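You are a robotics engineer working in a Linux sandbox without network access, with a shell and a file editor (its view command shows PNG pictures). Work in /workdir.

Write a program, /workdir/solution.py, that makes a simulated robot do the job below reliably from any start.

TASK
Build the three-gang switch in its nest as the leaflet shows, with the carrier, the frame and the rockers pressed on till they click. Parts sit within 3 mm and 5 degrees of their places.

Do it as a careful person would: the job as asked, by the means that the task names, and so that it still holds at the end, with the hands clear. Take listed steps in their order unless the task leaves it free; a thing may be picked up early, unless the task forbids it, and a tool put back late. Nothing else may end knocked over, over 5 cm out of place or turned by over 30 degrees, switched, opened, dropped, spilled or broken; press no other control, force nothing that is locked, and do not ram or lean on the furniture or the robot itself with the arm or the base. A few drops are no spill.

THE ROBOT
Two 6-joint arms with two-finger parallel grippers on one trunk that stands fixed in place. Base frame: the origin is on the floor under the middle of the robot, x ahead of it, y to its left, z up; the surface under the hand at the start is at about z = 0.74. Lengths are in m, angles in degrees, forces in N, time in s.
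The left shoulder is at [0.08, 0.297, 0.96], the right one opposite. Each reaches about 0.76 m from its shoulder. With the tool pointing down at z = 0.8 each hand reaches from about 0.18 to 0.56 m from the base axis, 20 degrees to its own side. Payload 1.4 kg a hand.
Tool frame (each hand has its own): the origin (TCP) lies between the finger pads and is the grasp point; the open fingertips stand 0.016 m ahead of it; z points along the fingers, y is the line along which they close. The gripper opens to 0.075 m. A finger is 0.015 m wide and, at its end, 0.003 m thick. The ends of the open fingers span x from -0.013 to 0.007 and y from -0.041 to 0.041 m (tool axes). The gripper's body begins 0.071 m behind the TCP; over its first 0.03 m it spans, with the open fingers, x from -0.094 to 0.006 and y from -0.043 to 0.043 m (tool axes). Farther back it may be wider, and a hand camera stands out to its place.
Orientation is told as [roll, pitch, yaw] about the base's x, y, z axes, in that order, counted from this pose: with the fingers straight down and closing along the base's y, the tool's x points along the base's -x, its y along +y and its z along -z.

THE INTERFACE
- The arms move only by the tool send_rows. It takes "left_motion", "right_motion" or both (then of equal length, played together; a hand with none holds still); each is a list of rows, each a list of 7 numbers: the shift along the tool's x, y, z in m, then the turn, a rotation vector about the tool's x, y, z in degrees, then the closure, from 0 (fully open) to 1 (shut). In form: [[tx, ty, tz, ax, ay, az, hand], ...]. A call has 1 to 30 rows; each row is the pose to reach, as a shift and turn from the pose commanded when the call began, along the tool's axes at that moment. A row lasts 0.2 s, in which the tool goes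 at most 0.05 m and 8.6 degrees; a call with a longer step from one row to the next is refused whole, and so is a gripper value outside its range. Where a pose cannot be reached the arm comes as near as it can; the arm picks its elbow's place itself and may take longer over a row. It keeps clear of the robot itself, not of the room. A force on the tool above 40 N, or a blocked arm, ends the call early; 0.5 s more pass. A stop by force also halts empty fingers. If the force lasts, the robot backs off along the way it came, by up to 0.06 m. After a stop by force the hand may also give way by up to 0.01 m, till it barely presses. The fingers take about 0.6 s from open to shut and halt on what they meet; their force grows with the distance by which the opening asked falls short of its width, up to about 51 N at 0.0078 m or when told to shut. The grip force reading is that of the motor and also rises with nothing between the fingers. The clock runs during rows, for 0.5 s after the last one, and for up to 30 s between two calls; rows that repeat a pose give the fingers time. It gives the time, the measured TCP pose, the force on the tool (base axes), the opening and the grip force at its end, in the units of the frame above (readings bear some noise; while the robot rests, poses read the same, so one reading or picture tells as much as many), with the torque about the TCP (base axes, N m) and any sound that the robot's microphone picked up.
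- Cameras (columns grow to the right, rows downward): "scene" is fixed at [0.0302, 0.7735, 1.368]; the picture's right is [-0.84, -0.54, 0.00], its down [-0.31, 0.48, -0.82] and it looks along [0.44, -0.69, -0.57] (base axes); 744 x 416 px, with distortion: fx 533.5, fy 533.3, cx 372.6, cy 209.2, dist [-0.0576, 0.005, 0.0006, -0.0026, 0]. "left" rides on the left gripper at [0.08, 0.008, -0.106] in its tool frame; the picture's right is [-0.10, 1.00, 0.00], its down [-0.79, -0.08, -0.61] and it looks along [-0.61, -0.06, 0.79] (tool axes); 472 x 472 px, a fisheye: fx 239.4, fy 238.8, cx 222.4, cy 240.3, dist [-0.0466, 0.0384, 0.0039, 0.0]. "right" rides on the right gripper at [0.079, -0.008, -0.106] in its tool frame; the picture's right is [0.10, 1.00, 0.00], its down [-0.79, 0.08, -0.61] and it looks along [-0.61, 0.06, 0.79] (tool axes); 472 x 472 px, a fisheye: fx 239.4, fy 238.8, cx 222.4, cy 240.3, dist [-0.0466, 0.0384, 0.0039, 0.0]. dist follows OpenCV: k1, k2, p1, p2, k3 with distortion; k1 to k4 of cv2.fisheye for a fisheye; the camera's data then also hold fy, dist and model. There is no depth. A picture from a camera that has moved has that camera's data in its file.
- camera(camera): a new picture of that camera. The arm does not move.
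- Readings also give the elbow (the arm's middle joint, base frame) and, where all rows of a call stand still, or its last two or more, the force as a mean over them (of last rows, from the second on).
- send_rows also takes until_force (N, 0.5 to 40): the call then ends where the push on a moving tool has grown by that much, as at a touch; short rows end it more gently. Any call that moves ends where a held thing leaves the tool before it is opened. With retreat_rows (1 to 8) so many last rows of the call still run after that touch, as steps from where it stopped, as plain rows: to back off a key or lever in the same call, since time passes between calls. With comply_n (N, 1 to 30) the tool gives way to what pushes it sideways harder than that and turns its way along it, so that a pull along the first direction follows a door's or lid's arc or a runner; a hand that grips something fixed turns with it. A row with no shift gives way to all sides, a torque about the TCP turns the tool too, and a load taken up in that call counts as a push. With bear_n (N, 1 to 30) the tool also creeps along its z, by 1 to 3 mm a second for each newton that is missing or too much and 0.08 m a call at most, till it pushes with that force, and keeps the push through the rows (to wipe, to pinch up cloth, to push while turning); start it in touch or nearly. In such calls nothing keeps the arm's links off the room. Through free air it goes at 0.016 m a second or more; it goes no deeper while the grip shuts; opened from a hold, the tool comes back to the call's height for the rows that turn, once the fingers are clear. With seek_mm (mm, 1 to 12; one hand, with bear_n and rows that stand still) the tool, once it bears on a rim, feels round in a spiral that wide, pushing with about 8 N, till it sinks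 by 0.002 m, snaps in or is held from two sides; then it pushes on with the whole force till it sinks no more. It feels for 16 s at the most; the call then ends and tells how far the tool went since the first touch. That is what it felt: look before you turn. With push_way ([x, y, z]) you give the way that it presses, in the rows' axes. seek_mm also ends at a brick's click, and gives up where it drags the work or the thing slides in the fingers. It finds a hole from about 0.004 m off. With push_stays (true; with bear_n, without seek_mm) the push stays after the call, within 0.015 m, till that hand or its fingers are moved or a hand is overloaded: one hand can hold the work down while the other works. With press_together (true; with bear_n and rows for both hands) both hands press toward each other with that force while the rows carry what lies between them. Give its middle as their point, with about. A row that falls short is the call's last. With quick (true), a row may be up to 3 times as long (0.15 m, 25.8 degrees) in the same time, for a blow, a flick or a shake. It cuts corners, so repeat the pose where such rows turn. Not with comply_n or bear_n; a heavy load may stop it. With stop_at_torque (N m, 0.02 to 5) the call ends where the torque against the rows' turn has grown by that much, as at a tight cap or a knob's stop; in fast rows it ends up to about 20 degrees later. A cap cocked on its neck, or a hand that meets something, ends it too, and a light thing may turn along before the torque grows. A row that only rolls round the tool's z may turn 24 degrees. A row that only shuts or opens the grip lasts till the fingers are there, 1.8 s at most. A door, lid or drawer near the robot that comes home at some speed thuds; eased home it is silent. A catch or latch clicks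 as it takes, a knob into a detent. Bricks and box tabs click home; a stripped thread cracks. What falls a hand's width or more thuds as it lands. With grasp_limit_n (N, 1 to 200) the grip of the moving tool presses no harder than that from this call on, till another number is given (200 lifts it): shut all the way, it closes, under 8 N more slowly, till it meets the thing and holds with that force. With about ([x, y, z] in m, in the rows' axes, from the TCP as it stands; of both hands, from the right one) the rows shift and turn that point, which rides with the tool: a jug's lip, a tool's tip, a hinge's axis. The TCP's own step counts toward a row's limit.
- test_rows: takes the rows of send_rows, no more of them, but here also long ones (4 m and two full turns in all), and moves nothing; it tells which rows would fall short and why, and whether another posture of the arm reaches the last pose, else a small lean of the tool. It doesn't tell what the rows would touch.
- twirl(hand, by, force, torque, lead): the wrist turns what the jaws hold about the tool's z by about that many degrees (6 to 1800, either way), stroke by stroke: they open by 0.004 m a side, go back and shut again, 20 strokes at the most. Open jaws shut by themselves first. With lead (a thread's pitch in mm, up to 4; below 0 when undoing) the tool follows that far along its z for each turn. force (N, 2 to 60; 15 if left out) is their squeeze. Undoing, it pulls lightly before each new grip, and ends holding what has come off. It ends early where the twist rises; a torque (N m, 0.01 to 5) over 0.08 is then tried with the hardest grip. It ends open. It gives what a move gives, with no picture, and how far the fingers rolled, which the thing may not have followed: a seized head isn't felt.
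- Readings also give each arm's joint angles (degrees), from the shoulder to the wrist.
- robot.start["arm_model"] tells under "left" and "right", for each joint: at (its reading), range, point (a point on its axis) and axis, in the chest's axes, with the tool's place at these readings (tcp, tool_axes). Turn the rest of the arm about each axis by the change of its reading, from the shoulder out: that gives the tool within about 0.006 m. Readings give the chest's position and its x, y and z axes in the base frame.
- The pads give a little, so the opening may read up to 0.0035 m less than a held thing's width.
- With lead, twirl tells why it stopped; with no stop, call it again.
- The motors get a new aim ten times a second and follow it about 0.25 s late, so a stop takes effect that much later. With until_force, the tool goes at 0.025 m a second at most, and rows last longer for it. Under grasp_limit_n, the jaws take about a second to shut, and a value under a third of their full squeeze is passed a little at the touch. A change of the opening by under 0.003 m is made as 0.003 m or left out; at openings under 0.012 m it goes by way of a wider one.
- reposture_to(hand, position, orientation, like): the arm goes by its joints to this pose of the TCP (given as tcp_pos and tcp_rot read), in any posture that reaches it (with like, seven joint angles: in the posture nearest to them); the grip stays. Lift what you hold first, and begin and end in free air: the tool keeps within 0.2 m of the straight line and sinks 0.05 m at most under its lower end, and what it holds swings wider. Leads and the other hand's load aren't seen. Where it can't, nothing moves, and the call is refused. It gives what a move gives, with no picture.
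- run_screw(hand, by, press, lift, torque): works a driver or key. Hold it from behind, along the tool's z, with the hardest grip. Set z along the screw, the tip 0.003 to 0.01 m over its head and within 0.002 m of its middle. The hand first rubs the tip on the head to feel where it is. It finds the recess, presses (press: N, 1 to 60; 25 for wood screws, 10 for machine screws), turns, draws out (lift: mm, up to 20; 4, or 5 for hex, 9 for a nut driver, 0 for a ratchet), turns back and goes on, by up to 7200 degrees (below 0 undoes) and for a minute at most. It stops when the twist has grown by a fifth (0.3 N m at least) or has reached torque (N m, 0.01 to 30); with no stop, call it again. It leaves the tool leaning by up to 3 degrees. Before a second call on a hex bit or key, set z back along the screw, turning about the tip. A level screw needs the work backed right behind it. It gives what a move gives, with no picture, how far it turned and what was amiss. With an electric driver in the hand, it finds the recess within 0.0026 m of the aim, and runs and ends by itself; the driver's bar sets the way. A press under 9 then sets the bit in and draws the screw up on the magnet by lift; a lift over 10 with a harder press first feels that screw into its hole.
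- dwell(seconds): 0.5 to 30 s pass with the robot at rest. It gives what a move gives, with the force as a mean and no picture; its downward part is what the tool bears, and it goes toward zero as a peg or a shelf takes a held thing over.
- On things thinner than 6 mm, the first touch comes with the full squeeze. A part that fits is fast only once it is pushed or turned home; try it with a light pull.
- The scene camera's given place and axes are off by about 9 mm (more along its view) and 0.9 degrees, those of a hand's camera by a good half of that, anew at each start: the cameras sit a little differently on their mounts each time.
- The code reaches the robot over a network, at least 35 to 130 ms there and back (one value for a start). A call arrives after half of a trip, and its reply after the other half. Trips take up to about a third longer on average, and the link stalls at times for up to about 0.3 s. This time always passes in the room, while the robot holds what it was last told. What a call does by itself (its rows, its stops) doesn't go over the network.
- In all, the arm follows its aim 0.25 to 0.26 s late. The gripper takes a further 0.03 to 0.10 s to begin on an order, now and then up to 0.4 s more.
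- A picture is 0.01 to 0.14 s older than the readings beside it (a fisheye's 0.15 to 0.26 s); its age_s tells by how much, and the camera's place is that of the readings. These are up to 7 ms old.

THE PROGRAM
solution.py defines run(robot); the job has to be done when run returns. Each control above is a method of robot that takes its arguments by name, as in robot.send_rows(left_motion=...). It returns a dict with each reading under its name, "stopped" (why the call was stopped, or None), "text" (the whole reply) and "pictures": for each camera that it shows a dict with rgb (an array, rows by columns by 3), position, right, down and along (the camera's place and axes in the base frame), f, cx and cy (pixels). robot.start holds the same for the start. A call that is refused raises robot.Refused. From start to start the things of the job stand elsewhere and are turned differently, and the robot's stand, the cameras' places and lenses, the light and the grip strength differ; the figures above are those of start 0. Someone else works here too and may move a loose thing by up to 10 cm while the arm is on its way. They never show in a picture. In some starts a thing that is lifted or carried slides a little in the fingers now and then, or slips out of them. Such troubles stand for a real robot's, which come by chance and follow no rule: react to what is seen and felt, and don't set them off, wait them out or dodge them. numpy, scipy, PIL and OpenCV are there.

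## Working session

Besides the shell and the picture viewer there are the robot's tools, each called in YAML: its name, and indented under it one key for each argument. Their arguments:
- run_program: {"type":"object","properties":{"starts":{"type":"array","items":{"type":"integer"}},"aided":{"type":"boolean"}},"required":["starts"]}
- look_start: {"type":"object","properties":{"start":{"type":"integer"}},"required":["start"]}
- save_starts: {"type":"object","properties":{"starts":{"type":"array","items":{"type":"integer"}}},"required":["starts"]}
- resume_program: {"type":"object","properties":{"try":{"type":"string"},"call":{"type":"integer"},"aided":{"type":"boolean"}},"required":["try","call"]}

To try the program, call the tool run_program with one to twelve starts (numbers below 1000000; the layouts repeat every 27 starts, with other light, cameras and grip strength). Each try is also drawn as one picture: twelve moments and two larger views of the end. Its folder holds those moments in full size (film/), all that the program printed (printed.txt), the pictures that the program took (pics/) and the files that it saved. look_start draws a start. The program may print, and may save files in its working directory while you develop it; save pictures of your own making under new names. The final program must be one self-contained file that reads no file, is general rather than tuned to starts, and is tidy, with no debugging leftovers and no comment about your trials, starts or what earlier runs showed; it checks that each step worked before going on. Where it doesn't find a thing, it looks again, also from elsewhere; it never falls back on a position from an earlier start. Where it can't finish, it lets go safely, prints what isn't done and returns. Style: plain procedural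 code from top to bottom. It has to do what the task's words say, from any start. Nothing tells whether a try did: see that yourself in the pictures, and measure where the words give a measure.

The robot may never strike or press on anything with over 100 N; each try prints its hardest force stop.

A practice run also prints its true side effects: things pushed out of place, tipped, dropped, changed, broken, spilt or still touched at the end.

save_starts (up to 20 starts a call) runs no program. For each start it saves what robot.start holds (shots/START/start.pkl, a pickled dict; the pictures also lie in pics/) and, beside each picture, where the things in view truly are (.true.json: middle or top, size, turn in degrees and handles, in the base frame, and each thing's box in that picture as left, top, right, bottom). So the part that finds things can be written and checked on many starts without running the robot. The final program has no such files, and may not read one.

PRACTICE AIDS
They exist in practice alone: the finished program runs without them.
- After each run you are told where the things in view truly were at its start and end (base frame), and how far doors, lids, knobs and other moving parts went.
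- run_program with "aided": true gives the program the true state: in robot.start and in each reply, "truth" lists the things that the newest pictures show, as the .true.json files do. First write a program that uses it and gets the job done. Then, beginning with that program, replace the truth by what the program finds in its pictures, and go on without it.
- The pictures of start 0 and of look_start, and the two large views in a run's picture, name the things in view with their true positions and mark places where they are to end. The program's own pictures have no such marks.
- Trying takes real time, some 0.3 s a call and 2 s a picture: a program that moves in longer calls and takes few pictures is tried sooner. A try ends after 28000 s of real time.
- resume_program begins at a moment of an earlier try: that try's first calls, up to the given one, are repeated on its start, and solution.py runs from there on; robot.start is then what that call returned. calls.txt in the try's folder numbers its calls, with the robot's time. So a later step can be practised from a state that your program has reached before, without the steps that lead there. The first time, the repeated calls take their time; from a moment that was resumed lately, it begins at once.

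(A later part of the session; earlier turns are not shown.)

```bash
cd /workdir; cat lib2.py
```

```text
from lib1 import *
from scipy.spatial import ConvexHull

# ---------------------------------------------------------------- the parts
# Each in its own frame: the origin under its middle, the axes as the nest's when it is built in.


def ring(low, high, length, depth, inner_length, inner_depth):
    return ([(0, s * (depth + inner_depth) / 4, low, high, length, (depth - inner_depth) / 2) for s in (-1, 1)]
            + [(s * (length + inner_length) / 4, 0, low, high, (length - inner_length) / 2, inner_depth) for s in (-1, 1)])


GANGS = (-PITCH, 0, PITCH)
FLIPS = (np.eye(4), turn("z", 180))
# Screw heads, rivets and wire holes, which tell how a part lies: the middle, the way it faces and the radius.
DOTS = {
    "bar": [((x, 0, 18.1), (0, 0, 1), 3.1) for x in GANGS] + [((x, s * 4.6, 6), (0, s, 0), 2.3) for x in GANGS for s in (-1, 1)],
    "contact": [((0, s * 8, 3.4), (0, 0, 1), 1.95) for s in (-1, 1)],
    "terminal": [((0, 0, 18.1), (0, 0, 1), 3.2)] + [((0, s * 5.1, 6), (0, s, 0), 2.3) for s in (-1, 1)],
}


def around(middle, way, radius, count=10):
    """Points on a circle that faces up or along y."""
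    angles = np.arange(count)[:, None] * 2 * np.pi / count
    return middle + radius * (np.cos(angles) * [1, 0, 0] + np.sin(angles) * np.cross(way, (1, 0, 0)))


def dot_edges(kind):
    rims = [around(middle, way, 1.05 * radius) for middle, way, radius in DOTS[kind]]
    return [(rim[k - 1], rim[k], 0) for rim in rims for k in range(len(rim))]


MODELS = {
    "bar": solid([([(x, 0, 1.6, 18, 12, 9) for x in GANGS] + [(0, 0, 1.6, 17.3, 60, 2.1)], 0.2)], dot_edges("bar")),
    "contact": solid([([(0, 0, 2, 3.3, 12, 20.6)] + [(s * 5.25, 0, 3.3, 18, 1.5, 13) for s in (-1, 1)], 0)],
                     dot_edges("contact"), 1),
    "terminal": solid([([(0, 0, 1.5, 18, 14, 10)], 0.4)], dot_edges("terminal"), 1),
    "lamp": solid([([(0, 0, 0, 12.5, 8, 14)], 0.3), ([(0, 0, 12.5, 17.8, 7.1, 12.8)], 1.6)], (), 1),
    "carrier": solid([(ring(13, 18, 109, 57, 79.75, 16.25) + [(s * 15, 0, 13, 18, 10.25, 16.25) for s in (-1, 1)]
                       + ring(0, 13, 109, 57, 104.6, 52.6), 0.3)], (), 2),
    "toggle": solid([([(0, 0, 17.4, 26, 23.8, 19.7)], 1.1), ([(0, 0, 12, 17.4, 19, 15)], 0.3), ([(0, 0, 0, 12, 4, 4)], 1.1)]),
    "frame": solid([(ring(3.4, 9, 118, 71.7, 91, 45.8), 1.2), (ring(0, 3.4, 113, 61, 109.5, 57.5), 0)], (), 2),
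    "rocker": solid([([(0, 0, 6, 12, 28.7, 44)], 1.3),
                     ([(0, s * 21, 0.2, 6, 28.4, 2) for s in (-1, 1)] + ring(0, 6, 28, 25, 24.4, 20.4), 0)],
                    rectangle(0, 0, 12.1, 12, 2.5), 1.5),
    "holder": solid([([(0, 0, 0, 22, 140, 44)], 0)], [edge for x in (-48, 0, 48) for edge in rectangle(x, 0, 22.1, 20.5, 16.5)], 3),
    "rest": solid([([(s * 52, 0, 0, 14, 12, 76) for s in (-1, 1)] + [(0, 0, 0, 4, 92, 20)], 0)], (), 3),
}
HULLS = {kind: spans([(0, 0, 0, *model.boxes.max((0, 1))[[2, 0, 1]] * [1, 2, 2] / MM)]) for kind, model in MODELS.items()}
HULLS.update({kind: MODELS[kind].boxes for kind in ("carrier", "toggle", "frame", "rest")},
             contact=spans([(0, 0, 0, 3.3, 12, 20.6), (0, 0, 0, 18, 12, 13)]))
NEST_BOXES = spans([HOUSING_BOX, (0, 0, -24, -13, 150, 92), (0, 0, -14, -6.6, 125, 30), (0, 0, -14, -6.6, 90, 73)])
# Colours as stretches in (redness, blueness, lightness).
BRASS = [((0.06, -0.3, 0.5), (0.13, -0.65, 0.3)), ((0.13, -0.65, 0.3), (0.08, -1.35, -0.3)), ((0.05, -0.5, -0.2), (0, -1.1, -0.8))]
BROWN = [((0.2, -0.1, 0.1), (0.42, -0.3, -0.3)), ((0.42, -0.3, -0.3), (0.4, -0.5, -1.3))]
COLOURS = {
    "bar": BRASS, "terminal": BRASS, "holder": BROWN, "rest": BROWN,
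    "contact": [((0.25, -0.2, 0.4), (0.55, -0.45, 0)), ((0.55, -0.45, 0), (1.0, -0.8, -1.1)), ((0.3, -0.3, -0.2), (0.42, -0.55, -0.9))],
    "lamp": [((0.4, -0.7, 0.4), (0.58, -1.4, -0.1)), ((0.4, -0.85, -0.4), (0.6, -1.6, -0.6))],
    "carrier": [((0, -0.13, 1), (0, -0.16, 0.1))],
    "toggle": [((-0.04, 0.02, -0.15), (-0.04, 0.02, -1.4))],
    "frame": [((0.11, -0.42, 0.7), (0.13, -0.6, -0.1))],
    "rocker": [((-0.03, 0, 1.1), (-0.04, 0, 0.3))],
}


def corners(boxes):
    return np.stack([np.stack([boxes[:, a, 0], boxes[:, b, 1], boxes[:, c, 2]], -1)
                     for a, b, c in itertools.product((0, 1), repeat=3)], 1)


def size_of(kind):
    return MODELS[kind].boxes.max((0, 1)) * [2, 2, 1]


def outer_box(kind):
    return np.array([[MODELS[kind].boxes.min((0, 1)), MODELS[kind].boxes.max((0, 1))]])


def middle_of(kind):
    return size_of(kind) * [0, 0, 0.5]


def centre_of(kind, T):
    return apply(T, middle_of(kind))


def likeness(kind, rgb):
    """How well each colour suits the part."""
    colours, best = np.stack(chroma(rgb), -1) / np.float32([0.08, 0.1, 0.3]), np.inf
    for a, b in np.float32(COLOURS[kind]) / np.float32([0.08, 0.1, 0.3]):
        share = np.clip((colours - a) @ (b - a) / ((b - a) @ (b - a)), 0, 1)
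        best = np.minimum(best, ((colours - a - share[..., None] * (b - a)) ** 2).sum(-1))
    return 1 / (1 + (best / 2.2) ** 2)


def above(values, limit, blur):
    return 0.5 + 0.5 * np.tanh((values - limit) / blur)


def not_mat(rgb):
    red, _, light = chroma(rgb)
    return above(red, 0.15 * np.clip(light, -0.35, 0.5) - 0.2, 0.04)


def brassy(rgb):
    red, blue, _ = chroma(rgb)
    return above(-blue, 0.42, 0.1) * above(red, -0.15, 0.05)


def on_level(pic, pixels, level):
    way, eye = rays(pic, np.asarray(pixels, float)) @ pic["pose"][:3, :3].T, pic["pose"][:3, 3]
    return eye + way * ((level - eye[2]) / np.minimum(way[..., 2], -0.02))[..., None]


def patch_around(pic, at, half, count):
    """An undistorted cut-out that looks straight at a point, and its camera's pose."""
    eye = pic["pose"][:3, 3]
    z = (at - eye) / norm(at - eye)
    x = np.cross(pic["pose"][:3, 1], z)
    view = pose(np.column_stack([x / norm(x), np.cross(z, x) / norm(x), z]), eye)
    focal = count / 2 / half * norm(at - eye)
    u, v = np.meshgrid(*[(np.arange(count) - (count - 1) / 2) / focal] * 2)
    pixels = project(pic, apply(inv(pic["pose"]) @ view, np.dstack([u, v, np.ones_like(u)])))
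    rgb = cv2.remap(balanced(pic), pixels.astype(np.float32), None, cv2.INTER_LINEAR)
    return SimpleNamespace(view=view, focal=focal, count=count, rgb=rgb,
                           valid=in_view(pic, pixels) & ~lookup(covered_in(pic), pixels))


def shadow(patch, T, boxes):
    """The pixels of the cut-out that the boxes at the pose T cover."""
    points = apply(inv(patch.view) @ T, corners(boxes))
    pixels = points[..., :2] / np.maximum(points[..., 2:], 0.01) * patch.focal + (patch.count - 1) / 2
    mask = np.zeros((patch.count * 2,) * 2, np.uint8)
    for box in pixels:
        cv2.fillConvexPoly(mask, cv2.convexHull(np.rint(box * 16 + 4).astype(np.int32)), 255, cv2.LINE_8, 3)
    return cv2.resize(mask, None, fx=0.5, fy=0.5, interpolation=cv2.INTER_AREA).astype(np.float32) / 255


def overlaps(patch, kind, T, slide):
    """How well the part's shape covers its colour, for each shift by up to slide pixels."""
    if not hasattr(patch, "maps"):
        thing, light = not_mat(patch.rgb) * patch.valid, chroma(patch.rgb)[2]
        dark = above(np.median(np.append(light[patch.valid & (thing < 0.2)], -0.2)) - light, 0.6, 0.12) * patch.valid
        own = thing * likeness(kind, patch.rgb)
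        if kind == "toggle":
            own = np.maximum(np.maximum(own, dark), thing * brassy(patch.rgb))
        thing = np.maximum(thing, dark)
        patch.maps = [np.float32(m) for m in (0.6 * own + 0.4 * thing - (patch.valid - thing) + 0.6 * ~patch.valid, own)]
    inner = slice(slide, patch.count - slide)
    shape = shadow(patch, T, MODELS[kind].boxes)[inner, inner]
    rim = cv2.dilate(shape, np.ones((9, 9))) - shape
    return (cv2.matchTemplate(patch.maps[0], shape, cv2.TM_CCORR)
            - cv2.matchTemplate(patch.maps[1], rim, cv2.TM_CCORR)) / (shape.sum() + 1)


def slid_to_fit(patch, kind, T, slide):
    """How well the part's shape fits the cut-out at best when it is slid on the level, and that pose."""
    scores, centre, eye = overlaps(patch, kind, T, slide), centre_of(kind, T), patch.view[:3, 3]
    v, u = np.unravel_index(scores.argmax(), scores.shape)
    sight = apply(inv(patch.view), centre)
    way = patch.view[:3, :3] @ (sight / sight[2] * patch.focal + [u - slide, v - slide, 0])
    return float(scores.max()), shift(*eye + way * (centre[2] - eye[2]) / min(way[2], -1e-3) - centre) @ T


def shape_guesses(pic, kind, at, rest, off):
    """Poses near the point at which the part's shape fits the picture, the best first."""
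    radius, middle = norm(size_of(kind)) / 2, apply(rest, middle_of(kind))
    patch, slide = patch_around(pic, at, 1.15 * radius + off, 96), int(48 * off / (1.15 * radius + off))
    centre = on_level(pic, project(pic, apply(inv(pic["pose"]), at)), TABLE + middle[2])
    return sorted((slid_to_fit(patch, kind, shift(*centre) @ turn("z", yaw) @ shift(*-middle) @ rest, slide)
                   for yaw in np.arange(0, 180 if abs(rest[2, 2]) > 0.99 else 360, 6 if radius > 0.03 else 12)),
                  key=lambda guess: -guess[0])


LYING, PROPPED = (0.3, 0.3, 6, 4, 4, 0.3), (8, 8, 6, 4, 4, 6)


def fit_part(pics, kind, T, spread=LYING, reaches=(3, 2.5, 2, 1.5, 1, 1)):
    """Fit a part near the pose T; spread counts about and along the room's axes."""
    level = shift(*centre_of(kind, T))
    return fit_edges([(pic, pic["pose"], MODELS[kind], covered_in(pic)) for pic in pics], level, spread, reaches, inv(level) @ T)


def shape_score(pic, kind, T):
    patch = patch_around(pic, centre_of(kind, T), 0.575 * norm(size_of(kind)) + 0.008, 96)
    return float(overlaps(patch, kind, T, 0)[0, 0])


def colours_at(pic, T, points, boxes):
    """The colours of those points of a body at T that are in plain view."""
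    pixels = project(pic, apply(inv(pic["pose"]) @ T, points))
    seen = in_view(pic, pixels) & ~lookup(covered_in(pic), pixels) & ~hidden(points, (inv(T) @ pic["pose"])[:3, 3], boxes)
    return lookup(balanced(pic), pixels[seen])


def dots_score(pic, kind, T):
    """Above 0 if the part's dots show where they should, below if they do not."""
    scores = []
    for middle, way, radius in DOTS.get(kind, ()):
        sight = (inv(T) @ pic["pose"])[:3, 3] - np.array(middle) * MM
        dot, rim = (colours_at(pic, T, around(middle, way, share * radius) * MM, MODELS[kind].boxes) for share in (0.45, 1.35))
        if sight @ way > 0.3 * norm(sight) and min(len(dot), len(rim)) > 5:
            contrast = np.median(np.stack(chroma(dot), -1), 0) - np.median(np.stack(chroma(rim), -1), 0)
            scores.append(min(norm(contrast / [0.3, 0.3, 0.9]), 1) - 0.5)
    return np.mean(scores or 0)


def pin_score(pic, T):
    """Above 0 if a toggle's brass pin shows where it should, below if it does not."""
    patch, boxes = patch_around(pic, centre_of("toggle", T), 0.024, 64), MODELS["toggle"].boxes
    pin = shadow(patch, T, boxes[2:]) * (1 - shadow(patch, T, boxes[:2]) * ((inv(T) @ pic["pose"])[2, 3] > 0.012)) * patch.valid
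    brass = brassy(patch.rgb) * patch.valid * cv2.dilate(shadow(patch, T, boxes), np.ones((19, 19)))
    return (2 * (pin * brass).sum() + 8) / (pin.sum() + brass.sum() + 16) - 0.5


def refit(pic, kind, T, spread=LYING, height_doubt=0.0, off=0.008):
    """A part's pose in a picture, from one that may be off by so much, and a score from 0 to 1 for the fit.

    height_doubt tells how far the camera's height may be off, in shares of the doubt about the part's place.
    """
    centre, radius = centre_of(kind, T), norm(size_of(kind)) / 2
    patch, slide = patch_around(pic, centre, 1.15 * radius + off, 96), int(48 * off / (1.15 * radius + off))
    T = slid_to_fit(patch, kind, T, slide)[1]
    sight, doubts = centre_of(kind, T) - pic["pose"][:3, 3], np.array([1, 1, height_doubt + 1e-6]) ** 2
    T = shift(*-sight * ((centre_of(kind, T) - centre) / doubts @ sight) / (sight / doubts @ sight)) @ T
    T, edges = fit_part([pic], kind, T, spread, (3, 2.5, 2, 1.5, 1, 1) if spread is LYING else (8, 8, 6, 6, 4, 4, 3, 3, 2, 1.5, 1, 1))
    return T, (shape_score(pic, kind, T) + edges) / 2 + 0.2 * (pin_score(pic, T) if kind == "toggle" else dots_score(pic, kind, T))


def locate(pics, kind, at, rest, off, spread=LYING):
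    """The part near a point, lying in the given way, with its score."""
    best, tried = SimpleNamespace(kind=kind, pose=shift(*at[:2], TABLE), score=0.0), []
    for guessed, T in shape_guesses(pics[0], kind, at, rest, off):
        if len(tried) == 4 or (tried and guessed < tried[0][0] - 0.15):
            break
        if all(min(angle(T @ flip, U) for flip in FLIPS) > 20 for _, U in tried):
            tried.append((guessed, T))
            T, score = refit(pics[0], kind, T, spread)
            score = np.mean([score] + [refit(pic, kind, T, spread, off=0.022)[1] for pic in pics[1:]])
            if score > best.score:
                best.pose, best.score = T, score
    return best


@functools.cache
def rests_of(kind):
    """The ways in which the part can lie on a level surface, the upright one first."""
    boxes = HULLS[kind]
    points, volumes = corners(boxes).reshape(-1, 3), np.prod(boxes[:, 1] - boxes[:, 0], axis=1)
    weight, hull, rests = volumes @ boxes.mean(1) / volumes.sum(), ConvexHull(points), [np.eye(4)]
    for plane in hull.equations:
        down = plane[:3] * (1 if plane[0] + plane[1] > 0 else [-1, -1, 1])
        foot = weight - plane[:3] * (plane[:3] @ weight + plane[3])
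        stable = (hull.equations[:, :3] @ foot + hull.equations[:, 3]).max() < 1e-6
        if stable and all(rest[2, :3] @ down > -0.98 for rest in rests):
            axis = np.cross(down, (0, 0, -1)) + [1e-9, 0, 0]
            T = twist(np.r_[axis / norm(axis) * np.arccos(np.clip(-down[2], -1, 1)), 0, 0, 0])
            if -plane[3] - plane[:3] @ weight < 0.015 or not rests:
                rests.append(shift(z=-apply(T, points)[:, 2].min()) @ T)
    return rests


def rest_of(part):
    """How the part lies, whichever way it is turned."""
    return max(rests_of(part.kind), key=lambda rest: max(rest[2, :3] @ (part.pose @ flip)[2, :3] for flip in FLIPS))


def recognise(pics, kind, at, off, upright, likely=None):
    """The part near a point. Unless it is known to stand upright, all ways of lying are tried, the likely one favoured."""
    rests = rests_of(kind)[:1] if upright else rests_of(kind)
    found = [locate(pics, kind, at, rest, off) for rest in rests]
    merits = [part.score + 0.04 * (rest is likely) for part, rest in zip(found, rests)]
    note("rests", r1(merits, 2)) if len(merits) > 1 and len(pics) > 1 else None
    if kind == "frame" and max(merits) < 0.85:
        found += [locate(pics, kind, at, shift(z=height), off, PROPPED) for height in (0, 0.01)]
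        merits += [part.score - 0.04 for part in found[-2:]]
    best = found[np.argmax(merits)]
    best.upright = upright
    return best


# ---------------------------------------------------------------- surveying the table

FIXTURES = ("holder", "rest")
COUNTS = dict(holder=1, carrier=1, frame=1, rest=1, rocker=3, bar=1, toggle=3, contact=3, terminal=3, lamp=1)


def view_worth(pic, places):
    """Near and steep views are the best."""
    way = places - pic["pose"][:3, 3]
    return way[..., 2] ** 4 / (way ** 2).sum(-1) ** 4


def best_views(pics, at, radius):
    ring = at + radius * np.array([(0, 0, 0), (1, 0, 0), (-1, 0, 0), (0, 1, 0), (0, -1, 0)])

    def worth(pic):
        pixels = project(pic, apply(inv(pic["pose"]), ring))
        return view_worth(pic, at) * np.mean(in_view(pic, pixels) & ~lookup(covered_in(pic), pixels)) ** 12

    return sorted(pics, key=worth, reverse=True)


def footprint(places, T, boxes, margin):
    mask = np.zeros(places.shape[:2], np.uint8)
    for box in apply(T, corners(boxes + [[-margin], [margin]])):
        cv2.fillConvexPoly(mask, cv2.convexHull(np.rint((box[:, :2] - places[0, 0, :2]) / 0.002).astype(np.int32)), 1)
    return mask > 0


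def spots_of(evidence, places, kind):
    """The places with most of a part's colour."""
    side = int(norm(size_of(kind)[:2]) / 0.002 * 0.8) | 1
    amount, spots = cv2.GaussianBlur(cv2.blur(evidence, (side, side)), (0, 0), side / 5), []
    while len(spots) < COUNTS[kind] + 4 and amount.max() > 0.04:
        v, u = np.unravel_index(amount.argmax(), amount.shape)
        spots.append(places[v, u])
        cv2.circle(amount, (int(u), int(v)), side, 0, -1)
    return spots


def room_on_mat(things, places):
    """For each place, how far it is from the mat's edge and from large things that stand on it."""
    green = cv2.morphologyEx(np.uint8(things < 0.3), cv2.MORPH_OPEN, np.ones((9, 9)))
    mat = np.zeros_like(green)
    cv2.fillConvexPoly(mat, cv2.convexHull(max(cv2.findContours(green, cv2.RETR_EXTERNAL, cv2.CHAIN_APPROX_SIMPLE)[0],
                                               key=cv2.contourArea)), 1)
    large = cv2.morphologyEx(np.uint8(things > 0.5), cv2.MORPH_OPEN, np.ones((39, 39))) > 0
    mat[large & ~footprint(places, S.nest, NEST_BOXES, 0.05) | (places[..., 0] > 0.82)] = 0
    return cv2.distanceTransform(np.pad(mat, 1), cv2.DIST_L2, 3)[1:-1, 1:-1] * 0.002


def mosaic(pics):
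    """The table from above, put together from the best views: colours, their worth and their places."""
    total, weight = 0, 1e-9
    for pic in pics:
        rgb, valid, places = from_above(pic, TABLE + 0.012)
        worth = valid * view_worth(pic, places)
        total, weight = total + rgb * worth[..., None], weight + worth
    return np.float32(total / weight[..., None]), weight, places


def survey(pics, untouched=False):
    """Find all loose parts and the fixtures in pictures of the whole table."""
    views, weights, (places, _) = zip(*(mosaic([pic for pic in pics if pic["hand"] == hand]) for hand in HANDS))
    darks = [above(-chroma(rgb)[2], 0.6, 0.1) for rgb in views]
    things = [np.float32(np.maximum(not_mat(rgb), dark) * (weight > 0.3 * np.maximum(*weights)))
              for rgb, dark, weight in zip(views, darks, weights)]
    S.places, S.room = places, room_on_mat(np.where(weights[0] > weights[1], *things), places)
    free, found = (S.room > 0.005) & ~footprint(places, S.nest, NEST_BOXES, 0.003), []
    for kinds in (("holder", "carrier", "frame"), ("rest", "rocker", "bar"), ("toggle", "contact", "terminal", "lamp")):
        offers = []
        for kind in (kind for kind in kinds if missing(kind, found)):
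            radius = norm(size_of(kind)[:2]) / 2
            evidences = [free * thing * np.maximum(likeness(kind, rgb), dark * (kind == "toggle"))
                         for thing, dark, rgb in zip(things, darks, views)]
            evidence = np.maximum(*evidences)
            for at in spots_of(evidence, places, kind):
                near = norm(places - at, axis=2) < radius
                shares = {hand: own[near].sum() for hand, own in zip(HANDS, evidences)}
                showing = [pic for pic in pics if shares[pic["hand"]] > 0.7 * max(shares.values())]
                upright = kind in FIXTURES or untouched or any(
                    old.kind == kind and old.upright and norm((old.pose[:3, 3] - at)[:2]) < 0.015 + radius / 2 for old in S.loose)
                part = recognise(best_views(showing, at, radius)[:1], kind, at, 0.016 + radius / 8, upright)
                mask = footprint(places, part.pose, HULLS[kind], 0)
                offers.append((part.score + 0.4 * evidence[mask].sum() / (mask.sum() + 1), part))
                note("offer", kind, r1(at[:2], 3), "%.2f %.2f" % (part.score, offers[-1][0]))
        offers.sort(key=lambda offer: -offer[0])
        for (margin, least), (merit, part) in itertools.product(((0.014, 0.7), (0.003, 0.78), (0.014, 0.55)), offers):
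            taken = any(inside(apply(inv(other.pose), centre_of(part.kind, part.pose)), outer_box(other.kind), margin)
                        for other in found if other.kind not in ("frame", "rest") and part.kind != "rest")
            if missing(part.kind, found) and merit > least and not taken:
                free[footprint(places, part.pose, HULLS[part.kind], 0.003)] = False
                found.append(part)
    found.sort(key=lambda part: -min(norm(part.pose[:3, 3] - arm_base(hand)) for hand in HANDS))
    S.loose = [part for part in found if part.kind not in FIXTURES]
    S.fixtures = [part for part in found if part.kind in FIXTURES]


def missing(kind, parts):
    return COUNTS[kind] - sum(part.kind == kind for part in parts) - sum(built == kind for built, _ in S.built)
```

```bash
cd /workdir; cat lib3.py
```

```text
from lib2 import *

# ---------------------------------------------------------------- where the parts go
# seats: in the nest's frame. depth: how far a part sinks once it meets its rim. lead: the outline that meets
# the rim, and its height on the part. press: for a part that clicks, the fingers' opening to press it. All in mm.

FITS = {
    "bar": dict(seats=[(0, 17.95, -10)], depth=9.5, lead=(72, 9, 0.5)),
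    "contact": dict(seats=[(x, 0.4, -10) for x in GANGS], depth=9.5, lead=(12, 20.4, 0.5)),
    "terminal": dict(seats=[(x, -17.35, -10) for x in GANGS], depth=9.5, lead=(14, 10, 0.5)),
    "lamp": dict(seats=[(44.45, 0.25, -10)], depth=9.5, lead=(8, 14, 0.5)),
    "carrier": dict(seats=[(0, 0, -4)], depth=4, lead=(104.6, 52.6, 0), press=35),
    "toggle": dict(seats=[(x, 0, -4) for x in GANGS], depth=5.8, lead=(19, 15, 12)),
    "frame": dict(seats=[(0, 0, 10.2)], depth=3.8, lead=(109.5, 57.5, 0), press=56),
    "rocker": dict(seats=[(x, 0, 15.8) for x in GANGS], depth=6.2, lead=(24.4, 20.4, 0), press=14),
}
# Where a part may be gripped: a box of it, and the axes along which the fingers may close on that.
HOLDS = {
    "bar": [((0, 0, 1.6, 18, 12, 9), "yz"), ((0, 0, 1.6, 18, 72, 9), "x")] + [((x, 0, 1.6, 18, 12, 9), "y") for x in (-30, 30)],
    "contact": [((0, 0, 2, 18, 12, 13), "xy")],
    "terminal": [((0, 0, 1.5, 18, 14, 10), "xy")],
    "lamp": [((0, 0, 0.5, 16.5, 8, 14), "xy")],
    "carrier": [((0, 0, 0, 18, 109, 57), "y")],
    "toggle": [((0, 0, 17.4, 26, 24, 20), "xy")],
    "frame": [((0, 0, 3.4, 9, 118, 71.7), "y")] + [((0, y, 3.4, 9, 91, 12.95), "y") for y in (-29.375, 29.375)]
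    + [((x, 0, 3.4, 9, 13.5, 45.8), "x") for x in (-52.25, 52.25)],
    "rocker": [((0, 0, 6, 12, 28.7, 44), "x"), ((0, 0, 0, 12, 29, 44), "y")],
}
# Openings into which the fingertips may hook.
HOOKS = {"carrier": [(x, 0, 12) for x in (-PITCH, PITCH)], "frame": [(x, y, 3.5) for x in (-33, 33) for y in (-10, 10)]}
LARGE = ("carrier", "frame")
UNFIT = {("contact", "y"): 4, ("bar", "x"): 2, ("bar", "z"): np.inf}
TIP, LOWER_TIP = np.array([0, 0, 0.016]), np.array([0.007, 0, 0.016])


def seat_of(kind, number):
    return shift(*np.array(FITS[kind]["seats"][number]) * MM)


# ---------------------------------------------------------------- room for the hand

@functools.cache
def hand_points():
    """Points all over the shut hand, how they move as it opens, and the room that each should keep."""
    z, share, outside, side = np.meshgrid(np.r_[16:-4:-2.5, -4:-63:-6], np.linspace(0, 1, 5), (0, 1), (-1, 1))
    back, thick = np.interp(-z, [-16, 6, 51], [-8, -26, -97]), np.interp(-z, [-16, 6, 45], [3, 6.5, 22])
    fingers = np.stack([7 + share * (back - 7), side * outside * (thick + share * (3 - thick)), z], -1).reshape(-1, 3)
    body = list(itertools.product((-97, -45, 7), (-43, 0, 43), (-60, -100)))
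    points = np.vstack([fingers * MM, np.array(body) * MM, CAMERA_BOX])
    ways = np.zeros_like(points)
    ways[:side.size, 1] = side.ravel() / 2
    return points, ways, np.clip(0.06 * (TIP[2] - points[:, 2]) - 0.5 * MM, 0, 2.5 * MM)


def clearance(poses, gaps, things):
    """For each tool pose, the least distance of the hand from the things, each a pose and its boxes."""
    points, ways, keep = hand_points()
    points = (points + ways * np.reshape(gaps, (-1, 1, 1))) @ poses[:, :3, :3].swapaxes(1, 2) + poses[:, None, :3, 3]
    distance = np.full(points.shape[:2], 0.02)
    low = np.nonzero(points[..., 2] < TABLE + 0.07)
    for T, boxes in things:
        local = apply(inv(T), points[low])
        near = ((local > boxes.min((0, 1)) - 0.01) & (local < boxes.max((0, 1)) + 0.01)).all(1)
        at, local = (low[0][near], low[1][near]), local[near, None]
        distance[at] = np.minimum(distance[at], np.maximum(boxes[:, 0] - local, local - boxes[:, 1]).max(2).min(1))
    return (distance - keep).min(1)


def headroom(poses, gaps):
    """For each tool pose, the height of the hand's lowest point above the table."""
    points = np.vstack([np.array([(7, 3, 16), (-8, 3, 16), (-99, 24, -49)]) * MM, CAMERA_BOX])
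    points[:, 1] = np.abs(points[:, 1])
    up = poses[..., 2, :3] * [1, 0, 1] - np.abs(poses[..., 2, :3]) * [0, 1, 0]
    return (up @ points.T).min(-1) + up[..., 1] * gaps / 2 + poses[..., 2, 3] - TABLE


def assembly(nest):
    return [(nest, NEST_BOXES)] + [(nest @ seat_of(kind, number), HULLS[kind]) for kind, number in S.built]


def without(parts, part):
    return [other for other in parts if other is not part]


def obstacles(part=None):
    return assembly(S.nest) + [(other.pose, HULLS[other.kind]) for other in without(S.loose + S.fixtures, part)]


def strain(hand, poses):
    """How awkward the tool poses are for the arm; endless where it does not reach."""
    q, spare = inverse(hand, poses)
    margin = np.degrees(np.minimum(q - JOINT_LOW, JOINT_HIGH - q)).min(-1)
    room = body_room(poses)
    cost = 4 * MM / np.maximum(spare - 3 * MM, MM) + 3 / (np.abs(margin) + 2) + 4 * np.maximum(0, 1 - room / 0.018)
    return np.where((spare > 5 * MM) & (margin > 0) & (room > -5 * MM), cost, np.inf)


def tilt_of(poses):
    return np.degrees(np.arctan2(-poses[..., 2, 0], -poses[..., 2, 2]))


# ---------------------------------------------------------------- grips

@functools.cache
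def grips_of(kind):
    """Tool poses in the part's frame, the widths that they grip, how poor a hold each gives, and how unfit for seating it is."""
    tools = np.array([aimed((0, 0, 0), 0, pitch) @ shift(*-TIP) for pitch in range(-177, 180, 3)])
    found = []
    for box, axes in HOLDS[kind]:
        low, high = spans([box])[0]
        for axis, flip in itertools.product(axes, FLIPS):
            face = shift(*(low + high) / 2) @ {"x": turn("z", 90), "y": np.eye(4), "z": turn("x", 90)}[axis] @ flip
            long, wide, tall = np.abs(face[:3, :3].T @ (high - low))
            spots = np.mgrid[(MM - long) / 2:long / 2:MM, 0:1, (MM - tall) / 2:tall / 2:MM].reshape(3, -1).T
            along = np.linspace(-1, 1, 7 + 2 * int(long / 0.025)) * (long / 2 + 2 * MM)
            for u, v in itertools.product(along, np.arange(tall / 2 - 1.5 * MM, -tall / 2 - 4 * MM, -1.5 * MM)):
                x, _, behind = np.moveaxis((spots - (u, 0, v)) @ tools[:, :3, :3] * [1, 1, -1], -1, 0)
                touched = (behind > 0) & (behind < 0.025) & (x < 7 * MM) & (x > -7 * MM - 0.8 * behind)
                area = touched.sum(1) + 1e-9
                deep, middle = (touched * behind).sum(1) / area, apply(face, touched @ spots / area[:, None])
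                cost = (45 / np.minimum(area, 110) + 2.5 * MM / np.clip(deep, MM, 4 * MM) + deep / 0.02
                        + norm(middle[:, :2], axis=1) / 0.03 + 4 * (wide > OPEN - 0.01))
                unfit = UNFIT.get((kind, axis), 0) + (middle[:, :2] @ face[:2, 0] / 0.01) ** 2
                good = (area > 22) & (deep > 1.5 * MM)
                found.append((face @ shift(u, 0, v) @ tools[good], np.full(good.sum(), wide), cost[good], unfit[good]))
    poses, widths, costs, unfit = (np.concatenate(column) for column in zip(*found))
    return SimpleNamespace(poses=poses, widths=widths, costs=costs, unfit=unfit)


def tightness(room):
    return np.where(room > 0.5 * MM, (1.5 * MM / np.maximum(room, 0.5 * MM)) ** 2, np.inf)


def cheapest(costs, extra):
    """The least cost, with what extra adds to it for some indices, and its index."""
    order, best = np.argsort(costs), (np.inf, None)
    for first in range(0, min(np.isfinite(costs).sum(), 6000), 150):
        batch = order[first:first + 150]
        if costs[batch[0]] + 0.1 > best[0]:
            break
        totals = costs[batch] + extra(batch)
        best = min(best, (totals.min(), batch[totals.argmin()]), key=lambda found: found[0])
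    return best


def opening(widths, skew=0):
    return np.minimum(widths + 0.011 + 0.03 * abs(np.sin(np.radians(skew))), OPEN)


def lying_costs(kind, T):
    """For each grip, how near the hand comes to the table with the part at T."""
    grips = grips_of(kind)
    return tightness(headroom(T @ grips.poses, opening(grips.widths)))


def skewed(part, skew):
    """The part's pose once fingers that close askew have turned it."""
    centre = centre_of(part.kind, part.pose)
    return shift(*centre) @ turn("z", skew) @ shift(*-centre) @ part.pose


def taking(hand, part, skew=0):
    """The costs of all grips on a loose part: those quickly known, and a function for the rest."""
    grips, T = grips_of(part.kind), skewed(part, skew)
    tools, things = T @ grips.poses, obstacles(part) + [(part.pose, HULLS[part.kind])]

    def extra(some):
        gaps = opening(grips.widths[some], skew)
        room = np.minimum(clearance(tools[some], gaps, things), clearance(shift(z=0.012) @ tools[some], gaps, things))
        shut, low = (clearance(shift(z=z) @ tools[some], grips.widths[some] + 0.004, [(T, HULLS[part.kind])]) for z in (0, -5 * MM))
        return tightness(room) + np.where(shut > 0, np.maximum(0, -low / MM), np.inf)

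    steep = np.maximum(0, np.abs(tilt_of(tools) - 10) - 25) / 25
    stretched = np.maximum(0, 10 * MM - inverse(hand, tools)[1]) / (2 * MM)
    straddles = norm((tools[:, :3, 3] + tools[:, :3, 2] * 0.012 - centre_of(part.kind, T))[:, :2], axis=1) * abs(skew) < 0.25
    level = np.where((np.abs(tools[:, 2, 1]) < 0.5) & straddles & (grips.widths < OPEN - 0.01 * bool(skew)), 0, np.inf)
    failed = sum(1.5 * ((grips.poses[:, :3, :3] * plan_grip[:3, :3]).sum((1, 2)) > 2.93)
                 for plan_hand, kind, plan_grip in S.failed if (plan_hand, kind) == (hand, part.kind))
    awkward = strain(hand, tools) + steep + stretched + abs(skew) / 10
    return grips.costs + lying_costs(part.kind, T) + awkward + level + failed, extra


def seating(hand, kind, seat):
    """The same for putting the part on its seat."""
    grips = grips_of(kind)
    tools = seat @ shift(z=0.35 * FITS[kind]["depth"] * MM) @ grips.poses
    things = obstacles()
    costs = 2 * strain(hand, tools) + ((tilt_of(tools) - 12) / 17) ** 2 + tightness(headroom(tools, grips.widths))
    return costs + grips.unfit, lambda some: tightness(np.minimum(clearance(tools[some], grips.widths[some] - 0.002, things),
                                                                  clearance(tools[some], grips.widths[some] + 0.005, things)))


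# ---------------------------------------------------------------- plans
# A plan names a part, a hand and its way: to the "seat", to a place on the "mat", there "off" the nest, or a "drag" nearer.

NO_PLAN = SimpleNamespace(cost=np.inf)
SKEWS = (0, 8, -8, 15, -15, 21, -21, 28, -28, 36, -36)


def better(*plans):
    return min(plans, key=lambda plan: plan.cost)


def direct_plan(part, number):
    """The best way to put the part on its seat with one grip."""
    best = NO_PLAN
    for skew, hand in itertools.product(SKEWS, HANDS):
        if best.cost < 3 + abs(skew) / 10:
            break
        first, first_extra = taking(hand, part, skew)
        for flip in FLIPS if first.min() < best.cost else ():
            seat = seat_of(part.kind, number) @ flip
            then, then_extra = seating(hand, part.kind, S.nest @ seat)
            cost, grip = cheapest(np.where(first + then < best.cost, first + then, np.inf),
                                  lambda some: first_extra(some) + then_extra(some))
            best = better(best, SimpleNamespace(cost=cost, part=part, hand=hand, grip=grip, skew=skew, seat=seat, way="seat"))
    return best


def resting_costs(kind, rest):
    """For each grip, how well the hand can use it on the part when that lies like this."""
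    level = np.abs((rest @ grips_of(kind).poses)[:, 2, 1]) < 0.5
    return np.where(level, lying_costs(kind, shift(z=TABLE) @ rest), np.inf)


@functools.cache
def layings(kind, index):
    """The slants, as poses in the part's frame, from which it falls into this way of lying; each with the costs of all grips."""
    rest, slants = rests_of(kind)[index], [(0, np.eye(4))]
    points = apply(rest, corners(HULLS[kind]).reshape(-1, 3))
    weight, foot = centre_of(kind, rest), points[points[:, 2] < 0.1 * MM]
    for (axis, across), side in itertools.product((("x", 1), ("y", 0)), (-1, 1)) if kind not in LARGE + ("toggle",) else ():
        tipping = np.degrees(np.arctan2(np.abs(foot[:, across] - weight[across]).min(), weight[2]))
        slant = turn(axis, side * min(0.55 * tipping, 30))
        slants.append((0.7, inv(rest) @ shift(z=-apply(slant, points)[:, 2].min()) @ slant @ rest))
    found = []
    for (cost, slant), flip in itertools.product(slants, FLIPS[:1 + (index > 0)]):
        T = rest @ slant @ flip
        steep = np.maximum(0, np.abs(tilt_of(T @ grips_of(kind).poses) - 10) - 30) / 15
        found.append((slant @ flip, cost + steep ** 2 + resting_costs(kind, T) / 2 + 9 * (kind == "toggle" and index == 0)))
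    return found


def next_grips(kind, number, now):
    """For this way of lying and the more upright ones, each hand's best grip to go on: to the seat, or more upright still."""
    found, rests = {}, rests_of(kind)
    for index, rest in sorted(enumerate(rests), key=lambda entry: -entry[1][2, 2]):
        if rest is now or rest[2, 2] > now[2, 2] + 0.1:
            usable = grips_of(kind).costs + resting_costs(kind, rest)
            rightings = [usable + costs + 5 + min(options)[0] for other, options in found.items()
                         if rests[other][2, 2] > rest[2, 2] + 0.1 for _, costs in layings(kind, other)]
            found[index] = []
            for hand in HANDS:
                seatings = [seating(hand, kind, S.nest @ seat_of(kind, number) @ flip) for flip in FLIPS]
                options = [cheapest(costs + usable, extra) for costs, extra in seatings] + [(c.min(), c.argmin()) for c in rightings]
                cost, grip = min(options, key=lambda option: option[0])
                found[index].append((cost, hand, grip))
    return found


def distances(T, boxes, points):
    """How far each point is from the boxes at the pose T."""
    local = apply(inv(T), points)[:, None]
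    return norm(np.maximum(0, np.maximum(boxes[:, 0] - local, local - boxes[:, 1])), axis=2).min(1)


def free_places(part, rest):
    """Poses on free mat, and what each costs for its lack of room and its distance from the nest."""
    spots, room = S.places[::10, ::10].reshape(-1, 3) * [1, 1, 0] + [0, 0, TABLE], S.room[::10, ::10].ravel()
    for T, boxes in obstacles(part):
        room = np.minimum(room, distances(T, boxes, spots + [0, 0, 0.01]))
    room = room - norm(size_of(part.kind)) / 2
    good = (room > 0.015) & (spots[:, 0] > 0.3) & (spots[:, 0] < 0.6) & (np.abs(spots[:, 1]) < 0.48)
    centred = shift(*-centre_of(part.kind, rest)[:2]) @ rest
    places = np.tile([turn("z", yaw) @ centred for yaw in range(0, 360, 15)], (good.sum(), 1, 1))
    places[:, :3, 3] += np.repeat(spots[good], 24, axis=0)
    return places, np.repeat(0.02 / np.minimum(room, 0.05)[good] + norm(spots - S.nest[:3, 3], axis=1)[good], 24)


def place_for(part, rest, users):
    """The cheapest free place at which all these hands, tool poses and widths can be used: its cost and pose."""
    places, costs = free_places(part, rest)
    things = obstacles(part)
    for hand, tool, _ in users:
        costs = costs + strain(hand, places @ tool) + 0.004 / np.maximum(inverse(hand, places @ tool)[1], MM)
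    cost, index = cheapest(costs, lambda some: sum(
        tightness(clearance(places[some] @ tool, opening(wide), things) / 4) for _, tool, wide in users))
    return cost, None if index is None else places[index]


def staging_plan(part, number, way="mat"):
    """The best way to lay the part down so that it can go on from there."""
    best, kind, now, grips = NO_PLAN, part.kind, rest_of(part), grips_of(part.kind)
    choices = []
    for index, options in next_grips(kind, number, now).items():
        rest = rests_of(kind)[index]
        choices += [(cost + costs + 3 * (rest is not now), rest, slant, (hand, grips.poses[grip], grips.widths[grip]))
                    for cost, hand, grip in options if np.isfinite(cost)
                    for slant, costs in layings(kind, index)[:1 + (index > 0) if rest is now else None]]
    for skew, hand in itertools.product(SKEWS, HANDS):
        first, first_extra = taking(hand, part, skew)
        for then, rest, slant, next_user in sorted(choices, key=lambda choice: (first + choice[0]).min()):
            cost, grip = cheapest(np.where(first + then + 1.3 < best.cost, first + then, np.inf), first_extra)
            if cost + 1.3 < best.cost:
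                more, place = place_for(part, rest, [(hand, slant @ grips.poses[grip], grips.widths[grip]), next_user])
                if cost + more < best.cost:
                    best = SimpleNamespace(cost=cost + more, part=part, hand=hand, grip=grip, skew=skew, place=place @ slant, way=way)
    return best


def dragged(T, hook, pull):
    """The poses through which a flat part slides when a point of it is pulled along."""
    poses = [T]
    for _ in range(7):
        at = apply(poses[-1], hook)
        lever = (at - poses[-1][:3, 3])[:2]
        spin = (lever[0] * pull[1] - lever[1] * pull[0]) / 7 / (0.04 ** 2 + lever @ lever)
        poses.append(shift(*at + pull / 7) @ turn("z", np.degrees(spin)) @ shift(*-at) @ poses[-1])
    return poses


def drag_plan(part, number):
    """The best way to pull a far part nearer with the fingertips in one of its openings; they get steeper as they come."""
    best, things, hand = NO_PLAN, obstacles(part), min(HANDS, key=lambda hand: norm(part.pose[:3, 3] - arm_base(hand)))
    rim = MODELS[part.kind].points[::5]
    for hook, veer in itertools.product(np.array(HOOKS.get(part.kind, ())) * MM, range(-60, 61, 15)):
        at = apply(part.pose, hook)
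        out = at - arm_base(hand)
        if norm(out[:2]) < 0.52 or part.pose[2, 2] < 0.998:
            continue
        heading = np.degrees(np.arctan2(out[1], out[0]))
        pull = apply(turn("z", heading + veer), [-0.075, 0, 0])
        tools = np.array([aimed(at + pull * share, heading, tilt) @ shift(*-LOWER_TIP)
                          for share in np.linspace(0, 1, 7) for tilt in range(21, 58, 2)])
        costs = strain(hand, tools) + tightness(headroom(tools, 0)) + tightness(clearance(tools, 0, things) / 2) + tilt_of(tools) / 50
        costs, places = costs.reshape(7, -1), dragged(part.pose, hook, pull)
        swept = np.vstack([apply(T, rim) for T in places[1:]])
        cost = costs.min(1).max() + abs(veer) / 120 + sum(0.7 * inside(apply(inv(T), swept), boxes, margin).any()
                                                          for T, boxes in things for margin in (0, 0.004, 0.01))
        path = inv(part.pose) @ tools.reshape(7, -1, 4, 4)[range(7), costs.argmin(1)]
        best = better(best, SimpleNamespace(cost=cost, part=part, hand=hand, path=path, gap=0, place=places[-1], way="drag"))
    if np.isfinite(best.cost):
        now, part.pose = part.pose, best.place
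        best.cost, part.pose = best.cost + min(direct_plan(part, number).cost, 8), now
    return best


def fetch_plan(part):
    """The best way to draw a part that offers no proper grip to a handier place, caught anyhow between the fingers."""
    best, things, centre = NO_PLAN, obstacles(part), centre_of(part.kind, part.pose)
    points = apply(part.pose, MODELS[part.kind].points)
    for hand, heading in itertools.product(HANDS, range(-90, 91, 6)):
        ground = shift(*centre[:2], TABLE) @ turn("z", heading)
        across = apply(inv(ground), points)[:, 1]
        middle, gap = (across.max() + across.min()) / 2, np.ptp(across) + 0.014
        tools = np.array([ground @ aimed((tilt / 10 * MM, middle, (3 + tilt / 10) * MM), 0, tilt) @ shift(*-TIP) for tilt in range(0, 58, 3)])
        costs = strain(hand, tools) + tightness(headroom(tools, gap)) + tightness(clearance(tools, gap, things)) + gap / 0.005
        tool = tools[costs.argmin()]
        for way in range(0, 360, 30) if np.isfinite(costs.min()) and gap < OPEN else ():
            pull = apply(turn("z", way), [0.1, 0, 0])
            path = np.array([shift(*pull * share) @ tool for share in np.linspace(0, 1, 8)])
            swept = np.vstack([points[::5] + pull * share for share in np.linspace(0.1, 1, 10)])
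            cost = (costs.min() + strain(hand, path[-1]) + abs(norm((centre + pull - arm_base(hand))[:2]) - 0.42) / 0.05
                    + 12 * (clearance(path, gap, things).min() < 0)
                    + sum(inside(apply(inv(T), swept), boxes, margin).any() for T, boxes in things for margin in (0, 0.01, 0.02)))
            best = better(best, SimpleNamespace(cost=cost, part=part, hand=hand, path=inv(part.pose) @ path,
                                                gap=gap, place=shift(*pull) @ part.pose, way="drag"))
    return best


def plan_for(part, number):
    direct = direct_plan(part, number)
    if direct.cost < 6:
        return direct
    detour = better(drag_plan(part, number), staging_plan(part, number))
    plan = detour if detour.cost + 2.5 * S.detours < direct.cost else direct
    return plan if np.isfinite(plan.cost) else fetch_plan(part)
```

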